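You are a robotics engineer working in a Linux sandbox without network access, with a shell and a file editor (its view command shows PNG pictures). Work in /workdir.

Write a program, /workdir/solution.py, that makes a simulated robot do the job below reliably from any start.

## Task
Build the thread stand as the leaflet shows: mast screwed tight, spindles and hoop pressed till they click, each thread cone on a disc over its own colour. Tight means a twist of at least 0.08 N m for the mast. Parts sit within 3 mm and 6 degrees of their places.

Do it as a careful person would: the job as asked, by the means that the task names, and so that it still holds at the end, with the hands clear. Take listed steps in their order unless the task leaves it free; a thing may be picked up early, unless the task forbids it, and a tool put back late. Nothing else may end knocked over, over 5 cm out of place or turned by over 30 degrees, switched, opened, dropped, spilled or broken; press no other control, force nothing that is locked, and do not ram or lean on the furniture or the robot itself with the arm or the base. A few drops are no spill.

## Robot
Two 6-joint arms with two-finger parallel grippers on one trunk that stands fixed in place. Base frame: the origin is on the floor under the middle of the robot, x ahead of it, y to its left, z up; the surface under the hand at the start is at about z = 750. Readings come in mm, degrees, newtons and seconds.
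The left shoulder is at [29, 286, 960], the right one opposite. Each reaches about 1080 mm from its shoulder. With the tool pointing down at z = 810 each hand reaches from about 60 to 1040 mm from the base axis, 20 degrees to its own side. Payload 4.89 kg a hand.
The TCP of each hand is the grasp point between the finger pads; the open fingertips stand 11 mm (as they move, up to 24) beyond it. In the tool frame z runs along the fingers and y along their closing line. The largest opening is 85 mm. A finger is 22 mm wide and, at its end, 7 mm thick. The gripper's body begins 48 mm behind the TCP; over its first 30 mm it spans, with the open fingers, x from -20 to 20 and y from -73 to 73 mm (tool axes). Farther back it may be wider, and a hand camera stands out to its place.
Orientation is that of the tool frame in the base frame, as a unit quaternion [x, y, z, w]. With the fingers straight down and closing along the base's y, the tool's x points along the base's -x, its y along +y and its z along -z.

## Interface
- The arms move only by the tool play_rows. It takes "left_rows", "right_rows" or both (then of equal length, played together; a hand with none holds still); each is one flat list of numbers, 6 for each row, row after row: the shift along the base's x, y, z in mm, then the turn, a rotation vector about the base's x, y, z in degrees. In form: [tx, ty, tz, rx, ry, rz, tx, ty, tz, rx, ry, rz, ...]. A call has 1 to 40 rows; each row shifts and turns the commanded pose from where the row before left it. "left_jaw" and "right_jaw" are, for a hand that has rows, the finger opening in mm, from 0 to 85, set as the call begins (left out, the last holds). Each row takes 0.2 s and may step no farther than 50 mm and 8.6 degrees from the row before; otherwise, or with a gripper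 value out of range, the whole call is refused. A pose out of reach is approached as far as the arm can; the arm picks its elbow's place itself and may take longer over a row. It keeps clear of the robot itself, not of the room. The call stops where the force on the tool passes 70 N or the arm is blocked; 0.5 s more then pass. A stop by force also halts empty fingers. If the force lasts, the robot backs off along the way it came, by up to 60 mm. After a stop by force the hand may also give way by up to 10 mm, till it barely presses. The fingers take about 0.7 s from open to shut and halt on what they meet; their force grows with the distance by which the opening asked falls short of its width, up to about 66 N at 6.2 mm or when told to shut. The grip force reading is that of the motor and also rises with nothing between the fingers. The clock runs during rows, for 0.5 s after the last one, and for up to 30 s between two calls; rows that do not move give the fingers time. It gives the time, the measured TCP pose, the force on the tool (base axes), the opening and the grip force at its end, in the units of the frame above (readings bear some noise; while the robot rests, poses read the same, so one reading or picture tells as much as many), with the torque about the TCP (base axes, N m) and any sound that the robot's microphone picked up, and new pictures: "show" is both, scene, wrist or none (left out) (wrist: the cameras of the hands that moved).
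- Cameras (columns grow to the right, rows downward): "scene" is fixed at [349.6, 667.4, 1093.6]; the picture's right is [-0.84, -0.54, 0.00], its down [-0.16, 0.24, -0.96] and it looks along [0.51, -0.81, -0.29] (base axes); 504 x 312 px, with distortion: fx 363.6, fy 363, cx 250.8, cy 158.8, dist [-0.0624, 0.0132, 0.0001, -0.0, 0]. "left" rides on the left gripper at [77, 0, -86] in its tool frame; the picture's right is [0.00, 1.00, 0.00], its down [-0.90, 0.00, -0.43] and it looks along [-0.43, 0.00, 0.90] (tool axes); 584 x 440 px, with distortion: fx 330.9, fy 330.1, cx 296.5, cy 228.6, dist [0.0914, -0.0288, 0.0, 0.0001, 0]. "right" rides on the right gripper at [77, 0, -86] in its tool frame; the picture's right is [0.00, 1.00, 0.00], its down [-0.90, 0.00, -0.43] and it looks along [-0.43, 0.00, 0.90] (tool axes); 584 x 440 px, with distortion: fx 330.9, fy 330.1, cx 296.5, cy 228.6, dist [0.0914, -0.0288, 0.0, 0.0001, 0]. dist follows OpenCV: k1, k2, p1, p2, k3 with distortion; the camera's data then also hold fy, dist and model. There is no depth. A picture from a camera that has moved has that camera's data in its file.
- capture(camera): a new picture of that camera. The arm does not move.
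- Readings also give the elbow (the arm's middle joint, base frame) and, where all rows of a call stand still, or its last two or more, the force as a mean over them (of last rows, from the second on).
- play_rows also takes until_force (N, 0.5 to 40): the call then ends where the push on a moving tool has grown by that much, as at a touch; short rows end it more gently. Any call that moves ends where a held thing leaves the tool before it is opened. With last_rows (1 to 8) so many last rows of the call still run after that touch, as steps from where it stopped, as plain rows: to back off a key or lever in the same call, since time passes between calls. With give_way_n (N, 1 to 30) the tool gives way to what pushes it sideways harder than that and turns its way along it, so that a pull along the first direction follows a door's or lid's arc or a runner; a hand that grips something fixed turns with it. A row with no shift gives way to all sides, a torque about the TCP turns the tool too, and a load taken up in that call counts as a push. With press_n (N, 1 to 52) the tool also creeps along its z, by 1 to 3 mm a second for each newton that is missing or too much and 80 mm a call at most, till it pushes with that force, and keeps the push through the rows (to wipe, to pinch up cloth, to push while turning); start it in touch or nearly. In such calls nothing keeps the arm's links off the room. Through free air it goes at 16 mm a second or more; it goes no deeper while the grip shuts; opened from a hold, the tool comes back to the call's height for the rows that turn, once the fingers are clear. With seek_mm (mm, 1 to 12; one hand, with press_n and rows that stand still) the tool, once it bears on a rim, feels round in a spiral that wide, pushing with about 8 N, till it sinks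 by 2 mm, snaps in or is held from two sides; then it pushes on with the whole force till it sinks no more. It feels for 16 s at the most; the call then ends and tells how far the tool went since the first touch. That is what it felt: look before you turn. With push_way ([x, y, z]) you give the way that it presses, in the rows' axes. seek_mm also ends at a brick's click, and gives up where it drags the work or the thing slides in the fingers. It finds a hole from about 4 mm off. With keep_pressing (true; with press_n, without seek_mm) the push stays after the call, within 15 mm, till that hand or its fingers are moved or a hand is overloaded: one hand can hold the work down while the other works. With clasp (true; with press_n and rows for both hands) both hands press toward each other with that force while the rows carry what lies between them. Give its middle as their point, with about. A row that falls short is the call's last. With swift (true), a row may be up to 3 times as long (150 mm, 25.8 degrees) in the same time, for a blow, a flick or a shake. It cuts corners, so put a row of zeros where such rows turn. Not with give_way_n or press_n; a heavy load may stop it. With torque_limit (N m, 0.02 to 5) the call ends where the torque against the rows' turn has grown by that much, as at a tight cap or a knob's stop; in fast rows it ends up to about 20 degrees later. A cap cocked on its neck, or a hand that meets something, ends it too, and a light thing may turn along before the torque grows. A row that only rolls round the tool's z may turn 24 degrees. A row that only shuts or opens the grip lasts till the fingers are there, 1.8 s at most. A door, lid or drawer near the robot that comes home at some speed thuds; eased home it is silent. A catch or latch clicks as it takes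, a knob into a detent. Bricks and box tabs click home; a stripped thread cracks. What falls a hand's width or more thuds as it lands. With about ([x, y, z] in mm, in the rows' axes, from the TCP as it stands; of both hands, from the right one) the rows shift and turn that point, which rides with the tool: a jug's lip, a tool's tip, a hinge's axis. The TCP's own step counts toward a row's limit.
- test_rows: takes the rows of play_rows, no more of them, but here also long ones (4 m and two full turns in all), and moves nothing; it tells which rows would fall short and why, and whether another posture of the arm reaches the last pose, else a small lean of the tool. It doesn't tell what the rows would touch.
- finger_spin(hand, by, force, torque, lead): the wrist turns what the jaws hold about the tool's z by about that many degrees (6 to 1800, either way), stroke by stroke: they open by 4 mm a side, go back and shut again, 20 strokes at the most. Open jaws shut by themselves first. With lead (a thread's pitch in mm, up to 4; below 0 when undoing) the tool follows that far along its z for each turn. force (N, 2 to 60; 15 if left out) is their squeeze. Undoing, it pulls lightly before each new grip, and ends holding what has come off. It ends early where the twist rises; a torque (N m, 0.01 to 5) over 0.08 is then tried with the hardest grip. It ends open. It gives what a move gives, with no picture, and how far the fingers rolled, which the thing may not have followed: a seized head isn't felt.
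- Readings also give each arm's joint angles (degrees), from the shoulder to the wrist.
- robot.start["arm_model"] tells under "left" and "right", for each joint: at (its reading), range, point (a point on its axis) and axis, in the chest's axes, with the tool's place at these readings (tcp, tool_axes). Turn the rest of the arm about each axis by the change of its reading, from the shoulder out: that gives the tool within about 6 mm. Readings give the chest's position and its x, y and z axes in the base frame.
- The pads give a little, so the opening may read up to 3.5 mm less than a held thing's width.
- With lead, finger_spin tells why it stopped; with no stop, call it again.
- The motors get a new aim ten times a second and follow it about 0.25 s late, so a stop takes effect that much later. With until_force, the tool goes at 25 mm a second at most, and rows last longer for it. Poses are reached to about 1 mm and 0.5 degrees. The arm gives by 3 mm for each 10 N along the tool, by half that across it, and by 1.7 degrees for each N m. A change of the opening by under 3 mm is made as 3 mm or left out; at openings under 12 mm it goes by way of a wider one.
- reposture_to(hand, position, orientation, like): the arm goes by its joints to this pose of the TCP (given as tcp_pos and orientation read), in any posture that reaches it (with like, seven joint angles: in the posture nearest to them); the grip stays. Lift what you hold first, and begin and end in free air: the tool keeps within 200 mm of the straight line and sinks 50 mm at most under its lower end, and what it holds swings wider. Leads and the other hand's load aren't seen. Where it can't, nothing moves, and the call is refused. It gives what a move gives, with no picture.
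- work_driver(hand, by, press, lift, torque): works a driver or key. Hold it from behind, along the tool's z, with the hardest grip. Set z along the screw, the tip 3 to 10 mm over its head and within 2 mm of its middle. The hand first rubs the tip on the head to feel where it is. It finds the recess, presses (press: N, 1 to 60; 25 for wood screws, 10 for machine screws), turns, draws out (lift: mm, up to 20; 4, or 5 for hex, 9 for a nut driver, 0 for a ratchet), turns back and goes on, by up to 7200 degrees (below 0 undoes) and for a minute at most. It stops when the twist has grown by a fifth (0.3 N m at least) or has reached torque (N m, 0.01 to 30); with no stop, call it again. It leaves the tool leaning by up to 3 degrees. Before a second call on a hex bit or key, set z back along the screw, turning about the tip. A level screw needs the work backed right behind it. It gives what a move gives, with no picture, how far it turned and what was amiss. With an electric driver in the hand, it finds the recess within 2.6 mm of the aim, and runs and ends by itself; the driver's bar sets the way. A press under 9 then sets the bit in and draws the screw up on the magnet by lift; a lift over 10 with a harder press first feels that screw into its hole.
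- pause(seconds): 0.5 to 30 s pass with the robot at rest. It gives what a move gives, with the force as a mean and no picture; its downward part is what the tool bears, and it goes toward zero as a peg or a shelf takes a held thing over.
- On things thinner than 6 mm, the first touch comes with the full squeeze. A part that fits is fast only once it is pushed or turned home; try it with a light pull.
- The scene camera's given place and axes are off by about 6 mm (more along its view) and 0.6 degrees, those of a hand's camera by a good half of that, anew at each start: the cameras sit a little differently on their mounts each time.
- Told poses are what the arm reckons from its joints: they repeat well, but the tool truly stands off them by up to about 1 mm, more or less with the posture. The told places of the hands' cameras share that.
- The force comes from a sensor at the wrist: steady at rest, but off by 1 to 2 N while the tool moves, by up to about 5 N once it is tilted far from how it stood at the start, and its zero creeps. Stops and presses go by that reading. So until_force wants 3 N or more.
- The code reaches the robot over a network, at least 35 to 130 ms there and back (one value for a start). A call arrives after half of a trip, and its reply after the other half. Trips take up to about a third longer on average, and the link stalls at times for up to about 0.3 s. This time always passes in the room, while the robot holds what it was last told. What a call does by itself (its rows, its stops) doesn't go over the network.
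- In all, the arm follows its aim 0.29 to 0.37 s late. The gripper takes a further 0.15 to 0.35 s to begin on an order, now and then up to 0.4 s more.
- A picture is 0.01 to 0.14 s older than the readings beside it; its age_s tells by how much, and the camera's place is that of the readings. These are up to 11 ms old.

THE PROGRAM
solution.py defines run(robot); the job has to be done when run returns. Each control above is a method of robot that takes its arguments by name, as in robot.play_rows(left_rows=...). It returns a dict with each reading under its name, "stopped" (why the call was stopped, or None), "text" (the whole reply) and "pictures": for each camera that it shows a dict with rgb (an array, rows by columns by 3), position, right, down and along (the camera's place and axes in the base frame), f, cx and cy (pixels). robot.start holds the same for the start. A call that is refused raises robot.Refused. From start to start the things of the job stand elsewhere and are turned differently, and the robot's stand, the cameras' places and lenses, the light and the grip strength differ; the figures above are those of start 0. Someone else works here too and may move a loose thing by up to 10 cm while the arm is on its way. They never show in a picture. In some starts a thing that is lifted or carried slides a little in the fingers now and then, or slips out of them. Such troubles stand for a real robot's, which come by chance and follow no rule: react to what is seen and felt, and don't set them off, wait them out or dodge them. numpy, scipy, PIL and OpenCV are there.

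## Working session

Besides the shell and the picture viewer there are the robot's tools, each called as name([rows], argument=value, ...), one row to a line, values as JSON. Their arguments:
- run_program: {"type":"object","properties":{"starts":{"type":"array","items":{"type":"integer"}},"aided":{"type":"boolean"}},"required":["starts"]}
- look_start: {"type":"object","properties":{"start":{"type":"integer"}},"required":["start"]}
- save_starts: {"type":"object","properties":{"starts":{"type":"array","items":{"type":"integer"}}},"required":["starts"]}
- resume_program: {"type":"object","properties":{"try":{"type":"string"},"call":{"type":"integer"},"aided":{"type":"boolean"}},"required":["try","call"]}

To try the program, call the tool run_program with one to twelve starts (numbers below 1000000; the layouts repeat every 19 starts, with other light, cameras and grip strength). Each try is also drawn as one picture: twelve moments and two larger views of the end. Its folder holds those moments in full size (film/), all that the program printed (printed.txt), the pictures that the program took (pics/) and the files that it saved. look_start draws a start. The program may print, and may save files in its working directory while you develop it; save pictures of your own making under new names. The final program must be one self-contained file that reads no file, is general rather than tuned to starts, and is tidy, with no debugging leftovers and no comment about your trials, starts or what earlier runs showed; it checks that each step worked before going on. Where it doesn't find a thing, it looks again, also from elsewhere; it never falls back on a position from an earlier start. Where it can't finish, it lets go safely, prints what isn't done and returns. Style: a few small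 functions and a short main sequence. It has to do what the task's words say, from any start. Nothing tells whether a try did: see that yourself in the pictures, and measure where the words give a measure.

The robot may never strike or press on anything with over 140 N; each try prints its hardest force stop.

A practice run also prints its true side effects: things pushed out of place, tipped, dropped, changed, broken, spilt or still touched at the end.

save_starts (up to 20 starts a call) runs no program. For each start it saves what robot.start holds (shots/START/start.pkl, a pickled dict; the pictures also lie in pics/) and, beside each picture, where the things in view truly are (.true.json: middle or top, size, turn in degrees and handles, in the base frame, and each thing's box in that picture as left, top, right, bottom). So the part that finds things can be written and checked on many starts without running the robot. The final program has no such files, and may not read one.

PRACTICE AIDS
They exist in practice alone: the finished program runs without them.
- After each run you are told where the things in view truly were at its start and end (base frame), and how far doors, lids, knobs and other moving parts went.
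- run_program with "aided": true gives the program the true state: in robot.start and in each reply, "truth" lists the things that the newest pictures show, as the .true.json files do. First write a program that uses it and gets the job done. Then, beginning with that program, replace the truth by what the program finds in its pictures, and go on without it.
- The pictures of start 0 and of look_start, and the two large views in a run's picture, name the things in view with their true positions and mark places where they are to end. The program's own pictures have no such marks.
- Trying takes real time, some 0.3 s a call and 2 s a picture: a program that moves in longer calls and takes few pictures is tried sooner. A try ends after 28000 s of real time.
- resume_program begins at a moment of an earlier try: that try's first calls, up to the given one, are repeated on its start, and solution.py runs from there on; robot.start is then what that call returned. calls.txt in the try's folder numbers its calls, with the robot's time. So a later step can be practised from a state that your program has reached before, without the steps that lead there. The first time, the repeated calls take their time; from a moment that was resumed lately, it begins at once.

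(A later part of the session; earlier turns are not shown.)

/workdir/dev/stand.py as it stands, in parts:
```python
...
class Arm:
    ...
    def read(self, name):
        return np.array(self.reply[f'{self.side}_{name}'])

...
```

```bash
cd /workdir; cat > dev/tr <<'E'
#!/usr/bin/env python3
# tr RUN [nth trouble] [before] [after]
import sys,re
L=open('/workdir/runs/%s/log.txt'%sys.argv[1]).read().split('\n'); a=[int(x) for x in sys.argv[2:]]+[0,7,0][len(sys.argv)-2:]
L=[l for l in L]
k=[i for i,l in enumerate(L) if l.startswith('PRINT')][a[0]]
print('==',sys.argv[1])
for l in L[max(k-a[1],0):k+1+a[2]]:
    l=re.sub(r' +',' ',l).replace(' play ',' ').replace('the force on the tool changed by as much as was asked','touch').replace('until_force','uf').replace(' (left hand)','').replace(' (right hand)','')
    l=re.sub(r'; the commanded.*','',l); l=re.sub(r' Mz \S+','',l).replace('[ ','[')
    if l.endswith('picture'): print(l.split()[0],end=' '); continue
    print(l[:190])
E
chmod +x dev/tr; dev/tr 014_start39 0 5; dev/tr 014_start41 0 6 3; dev/tr 014_start41 1 5; dev/tr 014_start42 0 5; dev/tr 014_start42 1 5;dev/tr 014_start43 0 5; dev/tr 014_start43 1 5; dev/tr 014_start45 0 8; dev/tr 014_start51 0 5;  dev/tr 014_start51 1 5; grep -h "70 N" runs/014*/log.txt | cut -c1-200
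```

```text
== 014_start39
plan cone3[688.4 343.7 758.0] l0 h0 err[-0.6 0.7 0.5] -> left held [7.0 0.0 60.7] t8 
 #270 t764 l rows=18 jaw=49.9 [677.2 344.5 888.2] h-2 l8 F [0.4 -0.2 -0.4] w 50.2 0.2 
#271 recheck cone3[687.7 343.7 758.0] l0 h0 err[-1.3 0.7 0.5] d[-0.7 0.0] m0.81 
 #272 t769 l uf=5 rows=20 [684.5 343.9 830.8] h-2 l8 F [0.2 -0.5 -0.1] w 50.2 0.1 ['stopped in row 18: touch
PRINT Trying again: the fingers met something on their way to the cone.
== 014_start41
recheck disc[723.1 218.5 758.0] l0 h-0 err[1.1 0.5 0.0] d[0.5 0.2] m0.66 
 #248 t712 l rows=6 jaw=32.0 [719.0 217.7 782.1] h3 l8 F [1.1 0.0 2.0] w 42.1 35.7 ['stops so far: 1, the hardest at 70 N']
 #249 t713 l rows=5 [719.4 217.5 826.5] h3 l8 F [0.7 0.5 0.6] w 42.1 35.5 ['stops so far: 1, the hardest at 70 N']
#250 check_load True [1.5 -0.7 0.0] m0.55 near0.55 far0.44 disc[723.5 217.7 802.7] l0 h-0 err[1.5 0.7 0.7] 
 #251 t717 l rows=28 [701.3 104.0 1012.5] h30 l6 F [0.5 1.0 1.5] w 32.5 0.0 ['heard: thud', 'stops so far: 1, the hardest at 70 N', 'stopped in row 13: the held thing left the tool
PRINT Trying again: the disc slipped out of the fingers.
 #252 t721 l rows=16 jaw=85.0 [645.1 191.1 1020.5] h-45 l10 F [1.0 -0.4 1.3] w 85.3 0.1 ['stops so far: 1, the hardest at 70 N']
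#253  #254 t724 l rows=14 jaw=85.0 [674.8 103.6 1066.0] h-0 l8 F [0.4 -0.1 0.2] w 85.3 0.0 ['stops so far: 1, the hardest at 70 N']
== 014_start41
plan cone3[800.9 249.3 758.0] l0 h-0 err[0.9 0.3 0.5] -> left held [7.0 0.0 60.7] t8 
 #286 t802 l rows=24 jaw=49.9 [791.1 253.3 888.3] h-22 l8 F [0.5 0.4 2.1] w 49.9 0.0 ['stops so far: 1, the hardest at 70 N']
#287 recheck cone3[800.9 249.0 758.0] l0 h-0 err[0.9 0.0 0.5] d[0.0 -0.2] m0.73 
 #288 t806 l uf=5 rows=20 [797.0 250.4 835.8] h-22 l8 F [-0.1 -0.6 2.2] w 49.7 0.0 ['stops so far: 1, the hardest at 70 N', 'stopped in row 17: touch
PRINT Trying again: the fingers met something on their way to the cone.
== 014_start42
plan disc[606.3 413.7 750.0] l0 h-0 err[1.3 2.7 -5.0] -> left held [0.8 -0.0 24.6] t8 
 #217 t649 l rows=24 jaw=58.0 [593.9 413.8 843.9] h0 l8 F [0.9 1.6 0.6] w 57.6 0.1 ['stops so far: 1, the hardest at 70 N']
#218 recheck disc[607.9 412.9 750.0] l0 h-0 err[2.9 1.9 -5.0] d[1.6 -0.7] m0.66 
 #219 t654 l uf=5 rows=20 [605.0 412.4 778.5] h0 l8 F [1.1 1.6 1.4] w 57.6 0.0 ['stops so far: 1, the hardest at 70 N', 'stopped in row 19: touch
PRINT Trying again: the fingers met something on their way to the disc.
== 014_start42
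plan disc[606.2 412.2 750.0] l0 h-0 err[1.2 1.2 -5.0] -> left held [0.8 -0.0 24.6] t8 
 #242 t709 l rows=17 jaw=58.0 [593.2 410.8 843.6] h5 l8 F [1.3 1.5 0.4] w 58.0 0.0 ['stops so far: 1, the hardest at 70 N']
#243 recheck disc[607.7 413.4 750.0] l0 h-0 err[2.7 2.4 -5.0] d[1.5 1.1] m0.62 
 #244 t714 l uf=5 rows=20 [604.8 413.6 778.3] h5 l8 F [1.5 1.7 0.9] w 58.0 0.7 ['stops so far: 1, the hardest at 70 N', 'stopped in row 19: touch
PRINT Trying again: the fingers met something on their way to the disc.
== 014_start43
#192 recheck disc[724.8 132.0 757.3] l7 h0 err[2.3 0.3 -0.7] d[3.1 1.7] m0.78 
 #193 t584 l uf=5 rows=21 [722.8 133.7 780.2] h-46 l7 F [-0.6 -0.2 0.0] w 58.4 0.0 ['stops so far: 1, the hardest at 70 N']
#194 is_seen False disc[726.0 131.9 757.3] l7 h0 err[3.5 0.2 -0.7] m0.54
PRINT Trying again: the disc is not where it was.
== 014_start43
plan disc[631.8 312.2 750.0] l0 h0 err[3.8 1.2 -5.0] -> left held [-0.0 -0.0 23.2] t0 
 #203 t606 l rows=18 jaw=58.0 [632.0 312.7 843.4] h-2 l0 F [-0.7 -0.3 -0.2] w 58.4 0.1 ['stops so far: 1, the hardest at 70 N']
#204 recheck disc[630.5 312.5 750.0] l0 h0 err[2.5 1.5 -5.0] d[-1.3 0.3] m0.73 
 #205 t611 l uf=5 rows=20 [630.3 312.5 776.9] h-2 l0 F [-0.4 0.3 0.9] w 58.4 0.0 ['stops so far: 1, the hardest at 70 N', 'stopped in row 19: touch
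PRINT Trying again: the fingers met something on their way to the disc.
== 014_start45
 #44 t125 l rows=18 jaw=85.0 [596.8 29.6 1055.0] h0 l3 F [0.2 0.4 -0.1] w 84.8 0.0 
#45 find_base base[727.5 25.7 749.6] l0 h33 err[-0.5 -1.3 -0.4] m0.83 (0.5s)
plan mast[836.8 -194.9 758.0] l0 h0 -> right held [0.0 -0.0 138.4] t0 
 #46 t130 l rows=17 [499.0 419.1 1080.2] h-0 l0 F [-0.1 -0.1 0.0] w 84.8 0.1 
 #47 t135 r rows=20 jaw=31.6 [837.4 -195.2 966.3] h0 l0 F [-0.2 0.2 0.6] w 31.6 0.1 
#48 is_seen False mast[836.5 -194.8 758.0] l0 h0 m0.01
PRINT Trying again: the mast is not where it was.
== 014_start51
is_seen False disc[670.1 -157.5 780.5] l0 h-33 err[0.1 1.5 -0.5] m0.38
plan cone4[783.3 256.9 763.1] l36 h0 err[-0.6 2.3 1.9] -> left held [6.8 -0.0 59.4] t8 
 #284 t794 l rows=26 jaw=49.9 [766.0 327.3 872.2] h38 l33 F [0.3 0.7 4.6] w 53.0 0.8 ['stops so far: 1, the hardest at 70 N']
#285 is_seen False cone4[784.3 255.6 763.1] l36 h0 err[0.4 4.9 0.9] m0.30
PRINT Trying again: the cone is not where it was.
== 014_start51
plan cone4[783.4 253.6 758.0] l21 h-1 err[0.1 1.8 1.2] -> left held [7.0 -0.0 60.7] t8 
 #294 t821 l rows=12 jaw=49.9 [774.7 292.1 883.8] h47 l16 F [0.2 0.1 2.8] w 50.0 0.1 ['stops so far: 1, the hardest at 70 N']
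#295 recheck cone4[782.5 252.8 758.0] l21 h-1 err[-0.8 1.0 1.2] d[-0.9 -0.8] m0.76 
 #296 t822 l uf=5 rows=21 [774.6 291.9 883.5] h47 l16 F [-0.1 -0.9 2.9] w 50.0 0.1 ['stops so far: 1, the hardest at 70 N', 'stopped in row 3: touch
PRINT Trying again: the fingers met something on their way to the cone.
  #164 t526 r play press_n=35 rows=16 [ 676.0 -152.9  891.9] h37 l1 F [-0.1 -0.4  2.9] Mz -0.02 w 0.0 31.6 ['heard: snap', 'stops so far: 1, the hardest at 70 N', 'stopped in row 5 (right hand): the f
  #165 t528 r play rows=3 [ 676.0 -152.9  921.4] h37 l1 F [ 0.9 -0.9  0.8] Mz -0.03 w 0.0 33.6 ['stops so far: 1, the hardest at 70 N']
  #166 t531 r play rows=12 jaw=23.8 [ 822.0 -349.1  920.5] h-6 l0 F [0.5 0.5 0.1] Mz -0.01 w 23.9 0.1 ['stops so far: 1, the hardest at 70 N']
  #168 t536 r play until_force=5 rows=20 [ 821.6 -350.7  850.7] h-6 l0 F [ 0.8 -0.5  0.8] Mz -0.01 w 23.9 0.1 ['stops so far: 1, the hardest at 70 N']
  #170 t538 r play rows=6 jaw=0.0 [ 821.6 -350.7  850.8] h-6 l0 F [ 0.5 -0.7  0.8] Mz 0.0 w 8.1 41.8 ['stops so far: 1, the hardest at 70 N']
  #171 t540 r play rows=5 [ 821.6 -350.5  895.1] h-6 l0 F [ 0.1 -0.5  0.1] Mz -0.01 w 8.1 42.1 ['stops so far: 1, the hardest at 70 N']
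  #173 t544 r play rows=12 [ 731.0 -124.7  886.1] h11 l0 F [ 0.7 -0.9  0.5] Mz -0.01 w 8.1 41.9 ['stops so far: 1, the hardest at 70 N']
  #175 t546 r play rows=6 [ 731.9 -125.3  871.5] h11 l0 F [-0.4 -0.3  0.3] Mz -0.01 w 8.1 42.3 ['stops so far: 1, the hardest at 70 N']
  #176 t547 r play until_force=5 rows=7 [ 731.7 -125.1  863.3] h11 l0 F [ 0.3 -0.9  1.3] Mz 0.0 w 8.1 41.8 ['stops so far: 1, the hardest at 70 N', 'stopped in row 6 (right hand): the force on the too
  #177 t551 r play press_n=18.8 rows=16 [ 732.6 -124.4  859.4] h11 l0 F [-0.7 -1.6 17.3] Mz 0.0 w 8.1 41.7 ['stops so far: 1, the hardest at 70 N']
  #178 t552 r play rows=3 [ 732.5 -124.7  859.4] h11 l0 F [ 1.3 -0.1  5.9] Mz 0.0 w 8.1 41.2 ['stops so far: 1, the hardest at 70 N']
  #179 t555 r play rows=6 jaw=23.8 [ 732.5 -124.7  859.5] h11 l0 F [ 0.2 -0.6  0.8] Mz 0.0 w 23.7 0.0 ['stops so far: 1, the hardest at 70 N']
  #180 t557 r play rows=6 [ 731.1 -124.6  925.4] h11 l0 F [ 0.1 -0.5  0.1] Mz -0.01 w 23.7 0.1 ['stops so far: 1, the hardest at 70 N']
  #181 t559 r play rows=7 jaw=0.0 [ 731.3 -125.2  918.2] h-3 l0 F [ 0.7 -0.7  0.6] Mz -0.01 w 0.0 33.8 ['stops so far: 1, the hardest at 70 N']
  #182 t562 r play until_force=5 rows=11 [ 731.5 -125.4  896.6] h-3 l0 F [ 0.9 -0.3  2.0] Mz -0.02 w 0.0 32.4 ['stops so far: 1, the hardest at 70 N', 'stopped in row 11 (right hand): the force on the
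  #183 t566 r play press_n=35 rows=16 [ 733.5 -124.3  891.7] h-3 l1 F [-2.5 -0.8 35.6] Mz 0.01 w 0.0 32.1 ['heard: snap', 'stops so far: 1, the hardest at 70 N']
  #184 t567 r play rows=3 [ 732.0 -125.5  891.7] h-3 l0 F [ 1.4  0.0 11.8] Mz -0.02 w 0.0 31.6 ['stops so far: 1, the hardest at 70 N']
  #185 t569 r play rows=3 [ 731.7 -125.3  891.7] h-3 l0 F [ 1.6 -1.2  4.1] Mz -0.01 w 0.0 31.9 ['stops so far: 1, the hardest at 70 N']
  #186 t570 r play rows=3 [ 730.9 -125.3  919.1] h-3 l0 F [ 0.6 -0.4  0.7] Mz -0.01 w 0.0 33.2 ['stops so far: 1, the hardest at 70 N']
  #187 t575 r play rows=20 [ 500.0 -419.9 1080.7] h-0 l0 F [ 0.8 -0.6  0.7] Mz -0.02 w 0.0 34.1 ['stops so far: 1, the hardest at 70 N']
  #188 t580 l play rows=20 jaw=58.0 [633.0 152.6 851.4] h37 l0 F [ 0.5 -0.2  1.0] Mz 0.02 w 58.5 0.0 ['stops so far: 1, the hardest at 70 N']
  #190 t585 l play until_force=5 rows=20 [633.7 153.3 782.0] h37 l0 F [ 0.6 -0.5  0.9] Mz 0.03 w 58.5 0.1 ['stops so far: 1, the hardest at 70 N']
  #192 t588 l play rows=6 jaw=32.0 [633.7 153.3 782.1] h37 l0 F [ 0.5 -0.3  0.9] Mz 0.03 w 42.1 35.3 ['stops so far: 1, the hardest at 70 N']
  #193 t589 l play rows=5 [633.4 153.4 825.8] h37 l0 F [0.8 0.1 0.0] Mz 0.0 w 42.1 36.0 ['stops so far: 1, the hardest at 70 N']
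  #195 t596 l play rows=30 [736.0 -60.7 912.3] h-96 l0 F [0.5 0.1 0.4] Mz 0.02 w 42.1 34.9 ['stops so far: 1, the hardest at 70 N']
  #197 t598 l play rows=6 [734.3 -61.1 897.4] h-96 l0 F [ 0.9 -0.1  0.8] Mz 0.02 w 42.1 35.9 ['stops so far: 1, the hardest at 70 N']
  #198 t603 l play until_force=5 rows=18 [734.7 -61.5 827.1] h-96 l0 F [0.9 0.3 0.8] Mz 0.01 w 42.1 35.7 ['stops so far: 1, the hardest at 70 N']
  #199 t605 l play rows=6 jaw=58.0 [734.7 -61.5 827.1] h-96 l0 F [0.7 0.3 0.9] Mz 0.01 w 57.7 0.1 ['stops so far: 1, the hardest at 70 N']
  #200 t607 l play rows=6 [734.2 -61.1 897.0] h-96 l0 F [0.8 0.2 0.0] Mz 0.01 w 57.7 0.0 ['stops so far: 1, the hardest at 70 N']
  #202 t613 l play rows=25 jaw=58.0 [638.0  83.5 851.8] h-3 l8 F [0.8 0.2 1.4] Mz 0.01 w 57.7 0.1 ['stops so far: 1, the hardest at 70 N']
  #204 t618 l play until_force=5 rows=20 [648.0  82.4 783.1] h-3 l8 F [0.8 0.4 1.6] Mz 0.01 w 57.7 0.0 ['stops so far: 1, the hardest at 70 N']
  #206 t621 l play rows=6 jaw=32.0 [648.0  82.4 783.3] h-3 l8 F [0.7 0.8 1.8] Mz 0.0 w 42.1 37.1 ['stops so far: 1, the hardest at 70 N']
  #207 t622 l play rows=5 [648.4  82.7 826.5] h-3 l8 F [0.6 0.5 0.5] Mz -0.01 w 42.1 37.3 ['stops so far: 1, the hardest at 70 N']
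  #209 t628 l play rows=21 [682.3 -23.7 914.2] h-96 l8 F [ 0.3  0.7 -0.1] Mz -0.01 w 42.1 37.5 ['stops so far: 1, the hardest at 70 N']
  #211 t630 l play rows=6 [681.1 -22.9 898.0] h-96 l8 F [1.0 0.4 0.8] Mz -0.01 w 42.1 37.4 ['stops so far: 1, the hardest at 70 N']
  #212 t634 l play until_force=5 rows=18 [681.5 -23.3 829.4] h-97 l8 F [ 0.7 -0.1  0.8] Mz -0.02 w 42.1 37.5 ['stops so far: 1, the hardest at 70 N']
  #213 t636 l play rows=6 jaw=58.0 [681.6 -23.4 829.4] h-97 l8 F [0.5 0.0 0.6] Mz -0.02 w 57.7 0.0 ['stops so far: 1, the hardest at 70 N']
  #214 t638 l play rows=6 [682.9 -14.4 898.7] h-97 l8 F [ 0.9  0.6 -0.3] Mz -0.05 w 57.7 0.0 ['stops so far: 1, the hardest at 70 N']
  #216 t644 l play rows=21 jaw=58.0 [637.3 218.7 851.9] h6 l8 F [1.1 0.5 1.7] Mz -0.02 w 57.7 0.0 ['stops so far: 1, the hardest at 70 N']
  #218 t649 l play until_force=5 rows=20 [648.2 218.3 782.2] h6 l8 F [ 0.3 -0.1  2.0] Mz 0.03 w 57.7 0.0 ['stops so far: 1, the hardest at 70 N']
  #220 t651 l play rows=6 jaw=32.0 [648.2 218.3 782.3] h6 l8 F [0.5 0.4 2.1] Mz 0.02 w 41.6 37.2 ['stops so far: 1, the hardest at 70 N']
  #221 t653 l play rows=5 [647.9 218.1 826.6] h6 l8 F [0.7 0.5 0.7] Mz -0.01 w 41.6 37.2 ['stops so far: 1, the hardest at 70 N']
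  #223 t657 l play rows=15 [622.2 -53.1 912.3] h-38 l8 F [0.5 0.6 1.3] Mz -0.01 w 41.6 37.1 ['stops so far: 1, the hardest at 70 N']
  #225 t659 l play rows=6 [622.3 -53.1 898.7] h-38 l8 F [0.8 0.1 1.5] Mz -0.01 w 41.6 37.0 ['stops so far: 1, the hardest at 70 N']
  #226 t664 l play until_force=5 rows=18 [622.6 -53.4 827.7] h-38 l8 F [0.9 0.8 1.3] Mz -0.02 w 41.6 37.0 ['stops so far: 1, the hardest at 70 N']
  #227 t666 l play rows=6 jaw=58.0 [622.6 -53.4 827.7] h-38 l8 F [0.6 0.4 1.5] Mz -0.01 w 58.8 0.0 ['stops so far: 1, the hardest at 70 N']
  #228 t668 l play rows=6 [615.4 -47.4 897.4] h-38 l8 F [ 0.7 -0.2  0.5] Mz -0.03 w 58.8 0.1 ['stops so far: 1, the hardest at 70 N']
  #230 t673 l play rows=17 jaw=58.0 [712.4 158.1 851.6] h-38 l8 F [0.5 0.3 1.6] Mz -0.02 w 58.8 0.1 ['stops so far: 1, the hardest at 70 N']
  #232 t677 l play until_force=5 rows=20 [720.3 151.7 782.9] h-39 l8 F [0.5 0.6 1.5] Mz -0.01 w 58.8 0.1 ['stops so far: 1, the hardest at 70 N']
  #234 t680 l play rows=6 jaw=32.0 [720.3 151.7 783.1] h-39 l8 F [0.3 0.3 1.7] Mz 0.0 w 41.6 36.5 ['stops so far: 1, the hardest at 70 N']
  #235 t682 l play rows=5 [720.4 151.6 826.3] h-39 l8 F [ 0.8  0.3 -0.1] Mz -0.02 w 41.6 36.7 ['stops so far: 1, the hardest at 70 N']
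  #237 t687 l play rows=20 [ 618.2 -120.7  914.0] h28 l8 F [0.4 1.0 0.9] Mz -0.01 w 41.6 36.5 ['stops so far: 1, the hardest at 70 N']
  #239 t689 l play rows=6 [ 617.1 -119.3  899.5] h28 l8 F [0.9 0.1 1.9] Mz 0.02 w 41.6 35.9 ['stops so far: 1, the hardest at 70 N']
  #240 t693 l play until_force=5 rows=18 [ 617.5 -119.6  828.5] h28 l8 F [0.6 0.4 0.9] Mz 0.03 w 41.6 35.9 ['stops so far: 1, the hardest at 70 N']
  #241 t696 l play rows=6 jaw=58.0 [ 617.5 -119.6  828.5] h28 l8 F [0.8 0.5 1.3] Mz 0.04 w 58.5 0.1 ['stops so far: 1, the hardest at 70 N']
  #242 t698 l play rows=6 [ 608.8 -123.5  897.7] h28 l8 F [0.8 0.4 0.5] Mz 0.0 w 58.5 0.0 ['stops so far: 1, the hardest at 70 N']
  #244 t704 l play rows=23 jaw=58.0 [710.1 217.5 852.2] h3 l8 F [0.5 0.6 2.2] Mz 0.01 w 58.5 0.0 ['stops so far: 1, the hardest at 70 N']
  #246 t709 l play until_force=5 rows=20 [719.0 217.7 781.8] h3 l8 F [0.9 0.2 1.4] Mz 0.01 w 58.5 0.1 ['stops so far: 1, the hardest at 70 N']
  #248 t712 l play rows=6 jaw=32.0 [719.0 217.7 782.1] h3 l8 F [1.1 0.0 2.0] Mz 0.01 w 42.1 35.7 ['stops so far: 1, the hardest at 70 N']
  #249 t713 l play rows=5 [719.4 217.5 826.5] h3 l8 F [0.7 0.5 0.6] Mz -0.01 w 42.1 35.5 ['stops so far: 1, the hardest at 70 N']
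  #251 t717 l play rows=28 [ 701.3  104.0 1012.5] h30 l6 F [0.5 1.0 1.5] Mz 0.01 w 32.5 0.0 ['heard: thud', 'stops so far: 1, the hardest at 70 N', 'stopped in row 13 (left hand): the held thing left 
  #252 t721 l play rows=16 jaw=85.0 [ 645.1  191.1 1020.5] h-45 l10 F [ 1.0 -0.4  1.3] Mz -0.01 w 85.3 0.1 ['stops so far: 1, the hardest at 70 N']
  #254 t724 l play rows=14 jaw=85.0 [ 674.8  103.6 1066.0] h-0 l8 F [ 0.4 -0.1  0.2] Mz -0.02 w 85.3 0.0 ['stops so far: 1, the hardest at 70 N']
  #256 t728 l play rows=14 jaw=85.0 [ 645.7   17.2 1021.1] h45 l10 F [0.8 0.3 1.3] Mz 0.05 w 85.3 0.0 ['stops so far: 1, the hardest at 70 N']
  #258 t735 l play rows=18 jaw=58.0 [698.7 155.1 851.0] h-12 l8 F [0.5 0.1 2.1] Mz 0.02 w 58.5 0.1 ['stops so far: 1, the hardest at 70 N']
  #260 t740 l play until_force=5 rows=20 [708.2 152.9 782.0] h-12 l8 F [0.8 0.1 1.5] Mz 0.0 w 58.5 0.1 ['stops so far: 1, the hardest at 70 N']
  #262 t742 l play rows=6 jaw=32.0 [708.2 152.9 782.1] h-12 l8 F [0.8 0.4 1.5] Mz -0.01 w 41.6 34.3 ['stops so far: 1, the hardest at 70 N']
  #263 t744 l play rows=5 [708.8 152.6 826.3] h-12 l8 F [0.9 0.1 0.7] Mz -0.02 w 41.6 34.1 ['stops so far: 1, the hardest at 70 N']
< truncated lines 134-355 >
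...6 ['stops so far: 1, the hardest at 70 N']
  #161 t517 r play rows=3 [621.3 -61.4 918.9] h-3 l0 F [-0.6  0.0 -0.2] Mz -0.01 w 0.0 27.9 ['stops so far: 1, the hardest at 70 N']
  #162 t522 r play rows=21 jaw=23.8 [ 820.8 -299.6  921.5] h-43 l0 F [-0.2  0.0  0.3] Mz -0.01 w 24.1 0.0 ['stops so far: 1, the hardest at 70 N']
  #164 t527 r play until_force=5 rows=21 [ 820.7 -300.5  850.4] h-43 l0 F [-0.7 -0.1  0.6] Mz 0.01 w 24.1 0.0 ['stops so far: 1, the hardest at 70 N']
  #166 t530 r play rows=6 jaw=0.0 [ 820.8 -300.6  850.6] h-43 l0 F [-0.4  0.3  0.5] Mz -0.02 w 8.2 34.7 ['stops so far: 1, the hardest at 70 N']
  #167 t532 r play rows=5 [ 821.1 -300.5  894.9] h-43 l1 F [-0.6 -0.3 -0.6] Mz -0.04 w 8.2 35.0 ['stops so far: 1, the hardest at 70 N']
  #169 t536 r play rows=18 [ 616.9 -124.8  885.9] h-16 l0 F [-0.7 -0.1  0.3] Mz -0.01 w 8.2 34.8 ['stops so far: 1, the hardest at 70 N']
  #171 t538 r play rows=6 [ 616.0 -124.9  870.1] h-16 l0 F [-0.4 -0.1  0.5] Mz 0.02 w 8.2 34.7 ['stops so far: 1, the hardest at 70 N']
  #172 t540 r play until_force=5 rows=7 [ 616.7 -125.0  862.2] h-16 l0 F [-0.6 -0.2  0.6] Mz 0.01 w 8.2 35.1 ['stops so far: 1, the hardest at 70 N', 'stopped in row 6 (right hand): the force on the t
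  #173 t544 r play press_n=15.8 rows=16 [ 617.5 -125.1  858.7] h-16 l0 F [-2.9 -0.6 15.9] Mz 0.02 w 8.2 34.6 ['stops so far: 1, the hardest at 70 N']
  #174 t545 r play rows=3 [ 617.0 -125.1  858.7] h-16 l0 F [ 0.7 -0.5  3.6] Mz 0.0 w 8.2 34.1 ['stops so far: 1, the hardest at 70 N']
  #175 t548 r play rows=6 jaw=23.8 [ 616.9 -125.0  857.8] h-16 l0 F [-0.7  0.1  0.7] Mz 0.01 w 23.5 0.0 ['stops so far: 1, the hardest at 70 N']
  #176 t550 r play rows=6 [ 616.1 -124.9  928.1] h-16 l0 F [-0.2 -0.2 -0.3] Mz 0.0 w 23.5 0.0 ['stops so far: 1, the hardest at 70 N']
  #177 t552 r play rows=7 jaw=0.0 [ 617.2 -125.3  918.0] h-3 l0 F [-0.7  0.1  0.2] Mz 0.01 w 0.0 28.2 ['stops so far: 1, the hardest at 70 N']
  #178 t554 r play until_force=5 rows=11 [ 617.9 -125.2  895.9] h-3 l0 F [-0.6  0.5  1.4] Mz 0.0 w 0.0 25.0 ['stops so far: 1, the hardest at 70 N', 'stopped in row 10 (right hand): the force on the t
  #179 t558 r play press_n=35 rows=16 [ 619.5 -124.3  891.2] h-3 l1 F [-3.9 -0.8 34.3] Mz 0.02 w 0.0 25.1 ['heard: snap', 'stops so far: 1, the hardest at 70 N']
  #180 t560 r play rows=3 [ 617.8 -125.3  891.2] h-3 l0 F [-2.0 -0.5 11.6] Mz 0.02 w 0.0 24.9 ['stops so far: 1, the hardest at 70 N']
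  #181 t561 r play rows=3 [ 617.2 -125.1  891.5] h-3 l0 F [0.4 0.4 2.6] Mz 0.01 w 0.0 24.4 ['stops so far: 1, the hardest at 70 N']
  #182 t562 r play rows=3 [ 616.8 -125.5  919.7] h-3 l0 F [-0.1  0.6 -0.3] Mz -0.02 w 0.0 28.0 ['stops so far: 1, the hardest at 70 N']
  #183 t566 r play rows=17 jaw=23.8 [ 821.8 -349.1  920.7] h4 l0 F [ 0.0 -0.2  0.8] Mz 0.0 w 24.1 0.1 ['stops so far: 1, the hardest at 70 N']
  #185 t571 r play until_force=5 rows=20 [ 821.0 -351.1  850.6] h4 l0 F [-0.4 -0.5  0.2] Mz 0.01 w 24.1 0.0 ['stops so far: 1, the hardest at 70 N']
  #187 t574 r play rows=6 jaw=0.0 [ 821.0 -351.1  850.7] h4 l0 F [-0.3 -0.5  0.2] Mz 0.01 w 8.2 35.2 ['stops so far: 1, the hardest at 70 N']
  #188 t576 r play rows=5 [ 820.8 -351.5  895.4] h4 l0 F [-0.7 -0.1 -0.3] Mz -0.01 w 8.2 35.0 ['stops so far: 1, the hardest at 70 N']
  #190 t579 r play rows=12 [ 670.3 -159.7  885.9] h41 l0 F [-0.9  0.1  1.0] Mz 0.0 w 8.2 35.4 ['stops so far: 1, the hardest at 70 N']
  #192 t581 r play rows=6 [ 671.1 -160.9  870.4] h41 l0 F [-0.6  0.1  0.1] Mz 0.01 w 8.2 35.6 ['stops so far: 1, the hardest at 70 N']
  #193 t583 r play until_force=5 rows=7 [ 670.2 -160.3  860.4] h41 l1 F [-0.1  0.1 -2.4] Mz 0.01 w 8.2 34.5 ['stops so far: 1, the hardest at 70 N', 'stopped in row 6 (right hand): the force on the to
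  #194 t587 r play press_n=15.5 rows=16 [ 670.9 -159.7  854.7] h41 l1 F [-2.9  1.6 15.5] Mz 0.02 w 8.2 34.8 ['heard: snap', 'stops so far: 1, the hardest at 70 N']
  #195 t588 r play rows=3 [ 670.9 -159.7  854.7] h41 l1 F [-0.4  0.4  1.0] Mz 0.03 w 8.2 34.7 ['stops so far: 1, the hardest at 70 N']
  #196 t591 r play rows=6 jaw=23.8 [ 670.4 -160.4  854.9] h41 l1 F [-0.6  0.4  1.0] Mz 0.01 w 23.5 0.1 ['stops so far: 1, the hardest at 70 N']
  #197 t592 r play rows=6 [ 670.7 -160.8  924.5] h41 l1 F [-0.4  0.1  0.2] Mz -0.01 w 23.5 0.0 ['stops so far: 1, the hardest at 70 N']
  #199 t598 r play rows=18 [ 499.4 -420.3 1080.2] h0 l0 F [-0.4  0.3  0.2] Mz 0.0 w 23.5 0.2 ['stops so far: 1, the hardest at 70 N']
  #200 t602 l play rows=19 jaw=58.0 [644.5 208.2 850.7] h-46 l0 F [-0.2  0.0  0.0] Mz 0.02 w 58.5 0.0 ['stops so far: 1, the hardest at 70 N']
  #202 t607 l play until_force=5 rows=20 [643.5 208.4 781.4] h-46 l0 F [-0.3  0.1  0.3] Mz 0.01 w 58.5 0.1 ['stops so far: 1, the hardest at 70 N']
  #204 t610 l play rows=6 jaw=32.0 [643.5 208.4 781.6] h-46 l0 F [0.0 0.0 0.7] Mz 0.01 w 41.5 28.7 ['stops so far: 1, the hardest at 70 N']
  #205 t611 l play rows=5 [643.2 208.2 826.5] h-46 l0 F [-0.1 -0.2 -0.3] Mz -0.01 w 41.5 28.7 ['stops so far: 1, the hardest at 70 N']
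  #207 t619 l play rows=33 [ 728.5 -131.4  910.9] h91 l0 F [0.1 0.0 0.3] Mz 0.0 w 41.5 28.5 ['stops so far: 1, the hardest at 70 N']
  #209 t621 l play rows=6 [ 727.0 -129.7  896.5] h91 l0 F [0.1 0.3 0.6] Mz 0.0 w 41.5 28.2 ['stops so far: 1, the hardest at 70 N']
  #210 t626 l play until_force=5 rows=18 [ 727.4 -129.7  825.9] h91 l0 F [-0.2  0.2  0.5] Mz 0.03 w 41.5 29.1 ['stops so far: 1, the hardest at 70 N']
  #211 t628 l play rows=6 jaw=58.0 [ 727.4 -129.7  826.0] h91 l0 F [-0.3  0.3  0.7] Mz 0.01 w 58.5 0.1 ['stops so far: 1, the hardest at 70 N']
  #212 t630 l play rows=6 [ 727.2 -129.6  896.1] h91 l0 F [-0.6  0.2 -0.1] Mz -0.01 w 58.8 0.1 ['stops so far: 1, the hardest at 70 N']
  #214 t638 l play rows=30 jaw=58.0 [649.7 150.5 851.0] h-35 l0 F [-0.3  0.2  0.5] Mz 0.0 w 58.8 0.1 ['stops so far: 1, the hardest at 70 N']
  #216 t643 l play until_force=5 rows=20 [649.1 150.7 781.5] h-35 l0 F [-0.1  0.2  0.4] Mz 0.01 w 58.5 0.1 ['stops so far: 1, the hardest at 70 N']
  #218 t645 l play rows=6 jaw=32.0 [649.1 150.7 781.7] h-35 l0 F [-0.3 -0.2  1.1] Mz 0.01 w 41.5 31.4 ['stops so far: 1, the hardest at 70 N']
  #219 t647 l play rows=5 [649.1 150.7 825.3] h-35 l0 F [-0.5  0.4  0.2] Mz -0.01 w 41.5 31.6 ['stops so far: 1, the hardest at 70 N']
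  #221 t652 l play rows=20 [731.1 -65.6 911.1] h-28 l1 F [-0.4  0.2  0.3] Mz 0.02 w 41.5 31.5 ['stops so far: 1, the hardest at 70 N']
  #223 t654 l play rows=6 [731.3 -65.4 895.8] h-28 l0 F [0.4 0.7 0.9] Mz 0.02 w 41.5 32.1 ['stops so far: 1, the hardest at 70 N']
  #224 t659 l play until_force=5 rows=18 [731.1 -65.4 825.2] h-28 l1 F [-0.4  0.3  0.6] Mz 0.01 w 41.5 31.9 ['stops so far: 1, the hardest at 70 N']
  #225 t661 l play rows=6 jaw=58.0 [731.1 -65.3 825.2] h-28 l1 F [0.0 0.8 1.0] Mz 0.02 w 57.5 0.1 ['stops so far: 1, the hardest at 70 N']
  #226 t663 l play rows=6 [730.1 -66.1 895.5] h-28 l1 F [-0.7  0.7  0.0] Mz -0.01 w 57.5 0.1 ['stops so far: 1, the hardest at 70 N']
  #228 t667 l play rows=16 jaw=58.0 [637.9  82.8 851.6] h1 l8 F [-0.4  0.2  0.9] Mz 0.02 w 57.5 0.1 ['stops so far: 1, the hardest at 70 N']
  #230 t672 l play until_force=5 rows=20 [646.7  83.2 782.7] h1 l8 F [-0.3  0.2  0.4] Mz 0.02 w 57.5 0.1 ['stops so far: 1, the hardest at 70 N']
  #232 t675 l play rows=6 jaw=32.0 [646.7  83.1 782.9] h1 l8 F [-0.5  0.0  0.9] Mz 0.02 w 42.2 31.9 ['stops so far: 1, the hardest at 70 N']
  #233 t677 l play rows=5 [646.8  83.0 827.1] h1 l8 F [-0.1 -0.1  0.0] Mz 0.01 w 42.2 32.2 ['stops so far: 1, the hardest at 70 N']
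  #235 t682 l play rows=21 [677.8 -29.6 911.3] h-91 l8 F [-0.1  0.5 -0.1] Mz 0.02 w 42.2 31.6 ['stops so far: 1, the hardest at 70 N']
  #237 t684 l play rows=6 [677.7 -28.1 896.9] h-92 l8 F [-0.3  0.2 -0.1] Mz 0.04 w 42.2 31.8 ['stops so far: 1, the hardest at 70 N']
  #238 t688 l play until_force=5 rows=18 [677.1 -29.3 827.7] h-91 l8 F [-0.4  2.4  1.8] Mz 0.06 w 42.2 32.0 ['stops so far: 1, the hardest at 70 N']
  #239 t690 l play rows=6 jaw=58.0 [677.8 -29.9 826.7] h-91 l8 F [-0.4  0.8  0.1] Mz 0.04 w 58.1 0.0 ['stops so far: 1, the hardest at 70 N']
  #240 t692 l play rows=6 [678.2 -20.2 896.0] h-91 l8 F [ 0.1  0.3 -0.8] Mz 0.01 w 58.1 0.2 ['stops so far: 1, the hardest at 70 N']
  #242 t699 l play rows=25 jaw=58.0 [712.0 212.0 852.0] h38 l8 F [0.0 0.2 1.0] Mz 0.0 w 58.1 0.1 ['stops so far: 1, the hardest at 70 N']
  #244 t704 l play until_force=5 rows=20 [720.5 217.3 782.0] h38 l8 F [-0.9  0.6  0.7] Mz 0.0 w 58.1 0.0 ['stops so far: 1, the hardest at 70 N']
  #246 t706 l play rows=6 jaw=32.0 [720.4 217.2 782.2] h38 l8 F [-0.7  0.4  1.1] Mz 0.0 w 41.5 29.9 ['stops so far: 1, the hardest at 70 N']
  #247 t708 l play rows=5 [720.0 217.1 826.0] h38 l8 F [-0.2  0.4  0.2] Mz -0.01 w 41.5 29.8 ['stops so far: 1, the hardest at 70 N']
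  #249 t713 l play rows=18 [620.0 -59.1 911.6] h-35 l8 F [-0.2  1.0  0.1] Mz 0.01 w 41.5 29.5 ['stops so far: 1, the hardest at 70 N']
  #251 t715 l play rows=6 [618.9 -58.5 896.4] h-35 l8 F [0.1 0.4 0.5] Mz 0.03 w 41.5 29.6 ['stops so far: 1, the hardest at 70 N']
  #252 t719 l play until_force=5 rows=18 [619.2 -58.6 825.9] h-35 l8 F [-0.3  0.0  0.3] Mz 0.04 w 41.5 30.0 ['stops so far: 1, the hardest at 70 N']
  #253 t721 l play rows=6 jaw=58.0 [619.2 -58.6 825.9] h-35 l8 F [-0.2  0.5 -0.1] Mz 0.03 w 58.5 0.1 ['stops so far: 1, the hardest at 70 N']
  #254 t723 l play rows=6 [611.5 -53.8 894.8] h-35 l8 F [-0.9  0.5 -0.3] Mz 0.0 w 58.5 0.0 ['stops so far: 1, the hardest at 70 N']
  #256 t728 l play rows=17 jaw=58.0 [712.1 158.3 852.3] h-37 l8 F [0.0 0.1 0.4] Mz 0.03 w 58.5 0.0 ['stops so far: 1, the hardest at 70 N']
  #258 t733 l play until_force=5 rows=20 [719.9 152.5 781.8] h-37 l8 F [-0.6  0.1  0.1] Mz 0.03 w 58.5 0.1 ['stops so far: 1, the hardest at 70 N']
  #260 t736 l play rows=6 jaw=32.0 [719.8 152.5 781.9] h-37 l8 F [-0.4 -0.1  0.5] Mz 0.03 w 41.5 28.9 ['stops so far: 1, the hardest at 70 N']
  #261 t738 l play rows=5 [719.7 152.6 826.3] h-37 l8 F [-1.0 -0.3 -0.3] Mz 0.03 w 41.5 28.6 ['stops so far: 1, the hardest at 70 N']
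  #263 t743 l play rows=20 [ 615.0 -124.3  911.2] h30 l8 F [-0.6  0.3 -0.1] Mz -0.01 w 41.5 28.3 ['stops so far: 1, the hardest at 70 N']
  #265 t745 l play rows=6 [ 615.0 -124.3  896.2] h30 l8 F [-0.6  0.5  0.7] Mz 0.01 w 41.5 28.6 ['stops so far: 1, the hardest at 70 N']
  #266 t749 l play until_force=5 rows=18 [ 614.8 -123.9  825.8] h30 l8 F [-0.2  0.8  0.2] Mz -0.03 w 41.5 29.1 ['stops so far: 1, the hardest at 70 N']
  #267 t752 l play rows=6 jaw=58.0 [ 614.8 -123.9  825.8] h30 l8 F [-0.2  0.6  0.6] Mz -0.02 w 58.8 0.0 ['stops so far: 1, the hardest at 70 N']
  #268 t753 l play rows=6 [ 606.9 -127.5  895.5] h30 l8 F [0.3 0.5 0.5] Mz -0.01 w 58.8 0.1 ['stops so far: 1, the hardest at 70 N']
  #270 t759 l play rows=20 jaw=58.0 [710.3  82.7 851.3] h2 l8 F [0.2 0.5 0.7] Mz 0.01 w 58.8 0.1 ['stops so far: 1, the hardest at 70 N']
  #272 t764 l play until_force=5 rows=20 [718.1  82.2 782.7] h2 l8 F [-0.1  0.6  0.7] Mz 0.02 w 58.8 0.0 ['stops so far: 1, the hardest at 70 N']
  #274 t767 l play rows=6 jaw=32.0 [718.1  82.2 782.8] h2 l8 F [-0.3  0.7  1.2] Mz 0.02 w 42.2 32.4 ['stops so far: 1, the hardest at 70 N']
  #275 t769 l play rows=5 [717.8  82.2 826.6] h2 l8 F [-0.2  0.8  0.5] Mz 0.0 w 42.2 32.0 ['stops so far: 1, the hardest at 70 N']
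  #277 t776 l play rows=28 [ 670.7 -160.3  912.3] h89 l8 F [-0.2  0.5  0.0] Mz 0.0 w 42.2 32.0 ['stops so far: 1, the hardest at 70 N']
  #279 t778 l play rows=6 [ 669.3 -161.2  898.1] h89 l8 F [-0.7  0.6  0.4] Mz -0.02 w 42.2 32.0 ['stops so far: 1, the hardest at 70 N']
  #280 t782 l play until_force=5 rows=18 [ 671.0 -161.9  827.3] h89 l8 F [-0.5  0.5  0.6] Mz 0.01 w 42.2 31.5 ['stops so far: 1, the hardest at 70 N']
  #281 t784 l play rows=6 jaw=58.0 [ 671.0 -161.9  827.3] h89 l8 F [-0.9  0.8  0.8] Mz 0.0 w 58.1 0.1 ['stops so far: 1, the hardest at 70 N']
  #282 t786 l play rows=6 [ 671.2 -171.3  896.2] h89 l8 F [-0.2  0.7  0.2] Mz -0.03 w 58.1 0.0 ['stops so far: 1, the hardest at 70 N']
  #284 t794 l play rows=26 jaw=49.9 [766.0 327.3 872.2] h38 l33 F [0.3 0.7 4.6] Mz 0.05 w 53.0 0.8 ['stops so far: 1, the hardest at 70 N']
  #286 t797 l play rows=6 jaw=69.0 [766.4 327.6 872.7] h38 l33 F [ 0.8 -0.1  4.4] Mz 0.0 w 71.7 0.0 ['stops so far: 1, the hardest at 70 N']
  #287 t799 l play rows=6 [754.6 361.7 929.9] h38 l33 F [ 0.3 -0.6 -0.1] Mz 0.03 w 68.7 0.1 ['stops so far: 1, the hardest at 70 N']
  #288 t804 l play rows=21 jaw=85.0 [ 709.4  413.6 1020.9] h-45 l10 F [0.3 0.0 0.3] Mz 0.02 w 84.7 0.0 ['stops so far: 1, the hardest at 70 N']
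  #290 t807 l play rows=14 jaw=85.0 [ 740.6  327.8 1064.9] h0 l7 F [-0.5  0.8  0.5] Mz 0.03 w 84.7 0.1 ['stops so far: 1, the hardest at 70 N']
  #292 t811 l play rows=14 jaw=85.0 [ 709.3  240.6 1021.2] h45 l9 F [-0.2  0.9  0.7] Mz 0.0 w 84.7 0.0 ['stops so far: 1, the hardest at 70 N']
  #294 t821 l play rows=12 jaw=49.9 [774.7 292.1 883.8] h47 l16 F [0.2 0.1 2.8] Mz 0.03 w 50.0 0.1 ['stops so far: 1, the hardest at 70 N']
  #296 t822 l play until_force=5 rows=21 [774.6 291.9 883.5] h47 l16 F [-0.1 -0.9  2.9] Mz 0.04 w 50.0 0.1 ['stops so far: 1, the hardest at 70 N', 'stopped in row 3 (left hand): the force on the tool
  #297 t824 l play rows=6 jaw=66.0 [774.6 292.0 883.5] h47 l16 F [-0.3 -0.1  0.2] Mz 0.05 w 66.0 0.1 ['stops so far: 1, the hardest at 70 N']
  #298 t826 l play rows=6 [767.6 310.0 950.8] h47 l16 F [0.1 0.3 0.1] Mz 0.02 w 66.0 0.1 ['stops so far: 1, the hardest at 70 N']
  #299 t831 l play rows=20 jaw=85.0 [ 717.9  379.1 1021.1] h-45 l9 F [-0.4  0.0  0.7] Mz 0.02 w 84.7 0.1 ['stops so far: 1, the hardest at 70 N']
  #301 t835 l play rows=14 jaw=85.0 [ 749.4  292.0 1064.7] h-0 l7 F [-0.3  1.0  0.0] Mz 0.03 w 84.7 0.0 ['stops so far: 1, the hardest at 70 N']
  #303 t838 l play rows=14 jaw=85.0 [ 717.8  205.3 1021.4] h45 l9 F [-0.3  0.9  0.7] Mz -0.01 w 84.7 0.1 ['stops so far: 1, the hardest at 70 N']
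  #305 t848 l play rows=11 jaw=49.9 [774.8 293.2 883.9] h47 l16 F [-1.5  0.5  6.0] Mz 0.05 w 50.0 0.3 ['stops so far: 1, the hardest at 70 N']
  #307 t850 l play until_force=5 rows=21 [775.3 293.0 884.0] h47 l16 F [ 0.5 -0.3  1.9] Mz 0.03 w 50.0 0.0 ['stops so far: 1, the hardest at 70 N', 'stopped in row 3 (left hand): the force on the tool
  #308 t852 l play rows=6 jaw=66.0 [775.3 293.2 884.1] h47 l17 F [0.4 0.4 0.6] Mz 0.02 w 66.0 0.0 ['stops so far: 1, the hardest at 70 N']
  #309 t854 l play rows=6 [768.2 312.5 951.3] h47 l17 F [0.1 0.3 0.0] Mz 0.02 w 66.0 0.1 ['stops so far: 1, the hardest at 70 N']
  #310 t858 l play rows=19 jaw=85.0 [ 719.0  380.1 1020.6] h-45 l9 F [-0.6  0.3  0.0] Mz 0.02 w 84.7 0.0 ['stops so far: 1, the hardest at 70 N']
  #312 t862 l play rows=14 jaw=85.0 [ 749.2  292.5 1065.4] h-0 l7 F [-0.5  1.0  0.1] Mz 0.04 w 84.7 0.0 ['stops so far: 1, the hardest at 70 N']
  #314 t866 l play rows=14 jaw=85.0 [ 719.0  206.9 1020.9] h45 l10 F [-0.3  0.2  0.7] Mz 0.0 w 84.7 0.2 ['stops so far: 1, the hardest at 70 N']
```

```bash
cd /workdir; for s in 39 40 41 42 43 47 51; do echo -n "$s: "; grep check_load runs/014_start$s/log.txt | awk '{gsub(/\[ +/,"[");} $2!="True" || substr($3,2)+0>2.5' | sed 's/check_load//; s/  */ /g; s/\[[0-9. -]*\] l.*//' | tr '\n' ';'; echo; done; dev/lg 014_start40 'check_load' 17 150
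```

```text
39:  False [-0.6 0.0 -0.7] m0.26 near0.26 far0.20 mast; False [0.1 -0.7 -0.7] m0.16 near0.16 far0.15 mast; True [37.2 0.7 -0.7] m0.36 near0.22 far0.37 spindle; True [39.3 -0.7 0.7] m0.39 near0.23 far0.39 spindle; True [2.9 -0.7 0.7] m0.59 near0.57 far0.59 disc;
40: 
41: 
42: 
43:  False [-1.3 0.7 0.7] m0.19 near0.19 far0.12 mast; False [-1.3 0.7 0.7] m0.29 near0.29 far0.13 mast;
47:  False [0.1 0.0 0.7] m0.20 near0.20 far0.11 mast; False [-0.6 -0.7 0.7] m0.25 near0.25 far0.33 spindle;
51: 
check_load True [-0.6 0.7 -0.7] m0.57 near0.57 far0.19 mast[ 784.2 -301.2 802.0] l0 h1 
 #52 t139 r rows=12 [671.3 -97.7 944.5] h-5 l0 F [ 0.8 0.0 -0.9] Mz 0.0 w 15.9 34.1 
 #53 picture
check_load True [-0.6 0.7 -0.7] m0.49 near0.49 far0.18 mast[671.0 -97.2 805.4] l0 h-1 
check_base True base[671.2 -98.2 749.1] l0 h-1 err[ 0.2 -1.2 -0.9] m0.85 
hover rest [671.5 -98.1 924.2] 
 #54 t141 r rows=6 [671.8 -98.8 929.1] h-5 l0 F [ 0.3 -0.1 -1.3] Mz 0.01 w 15.9 33.7 
 #55 t143 r until_force=5 rows=5 [671.7 -97.7 921.4] h-4 l0 F [ 0.2 -0.1 -1.2] Mz 0.02 w 15.9 33.5 
 #56 t147 r rows=18 [671.9 -99.6 920.1] h-124 l1 F [ 0.2 -0.4 -1.4] Mz 0.0 w 15.9 33.8 
 #57 t149 r until_force=9 rows=7 [672.0 -99.6 927.5] h-124 l1 F [ 0.1 0.0 -1.4] Mz -0.01 w 15.9 33.8 
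thread_bites False 
 #58 t150 r rows=3 [672.0 -99.5 936.4] h-124 l1 F [ 0.4 -0.2 -1.5] Mz -0.01 w 15.9 33.8 
 #59 t155 r rows=21 [671.3 -98.3 928.3] h-4 l0 F [ 0.1 -0.4 -1.3] Mz 0.01 w 15.9 33.7 
 #60 t157 r until_force=5 rows=5 [673.6 -97.6 921.7] h-4 l0 F [ 0.2 0.0 -0.8] Mz 0.01 w 15.9 33.6 
 #61 t161 r rows=18 [671.6 -99.0 920.3] h-124 l0 F [ 0.3 -0.3 -1.1] Mz -0.01 w 15.9 34.1 
 #62 t163 r until_force=9 rows=7 [671.4 -99.1 927.7] h-124 l0 F [ 0.2 -0.6 -1.8] Mz 0.0 w 15.9 33.9 
thread_bites False 
```

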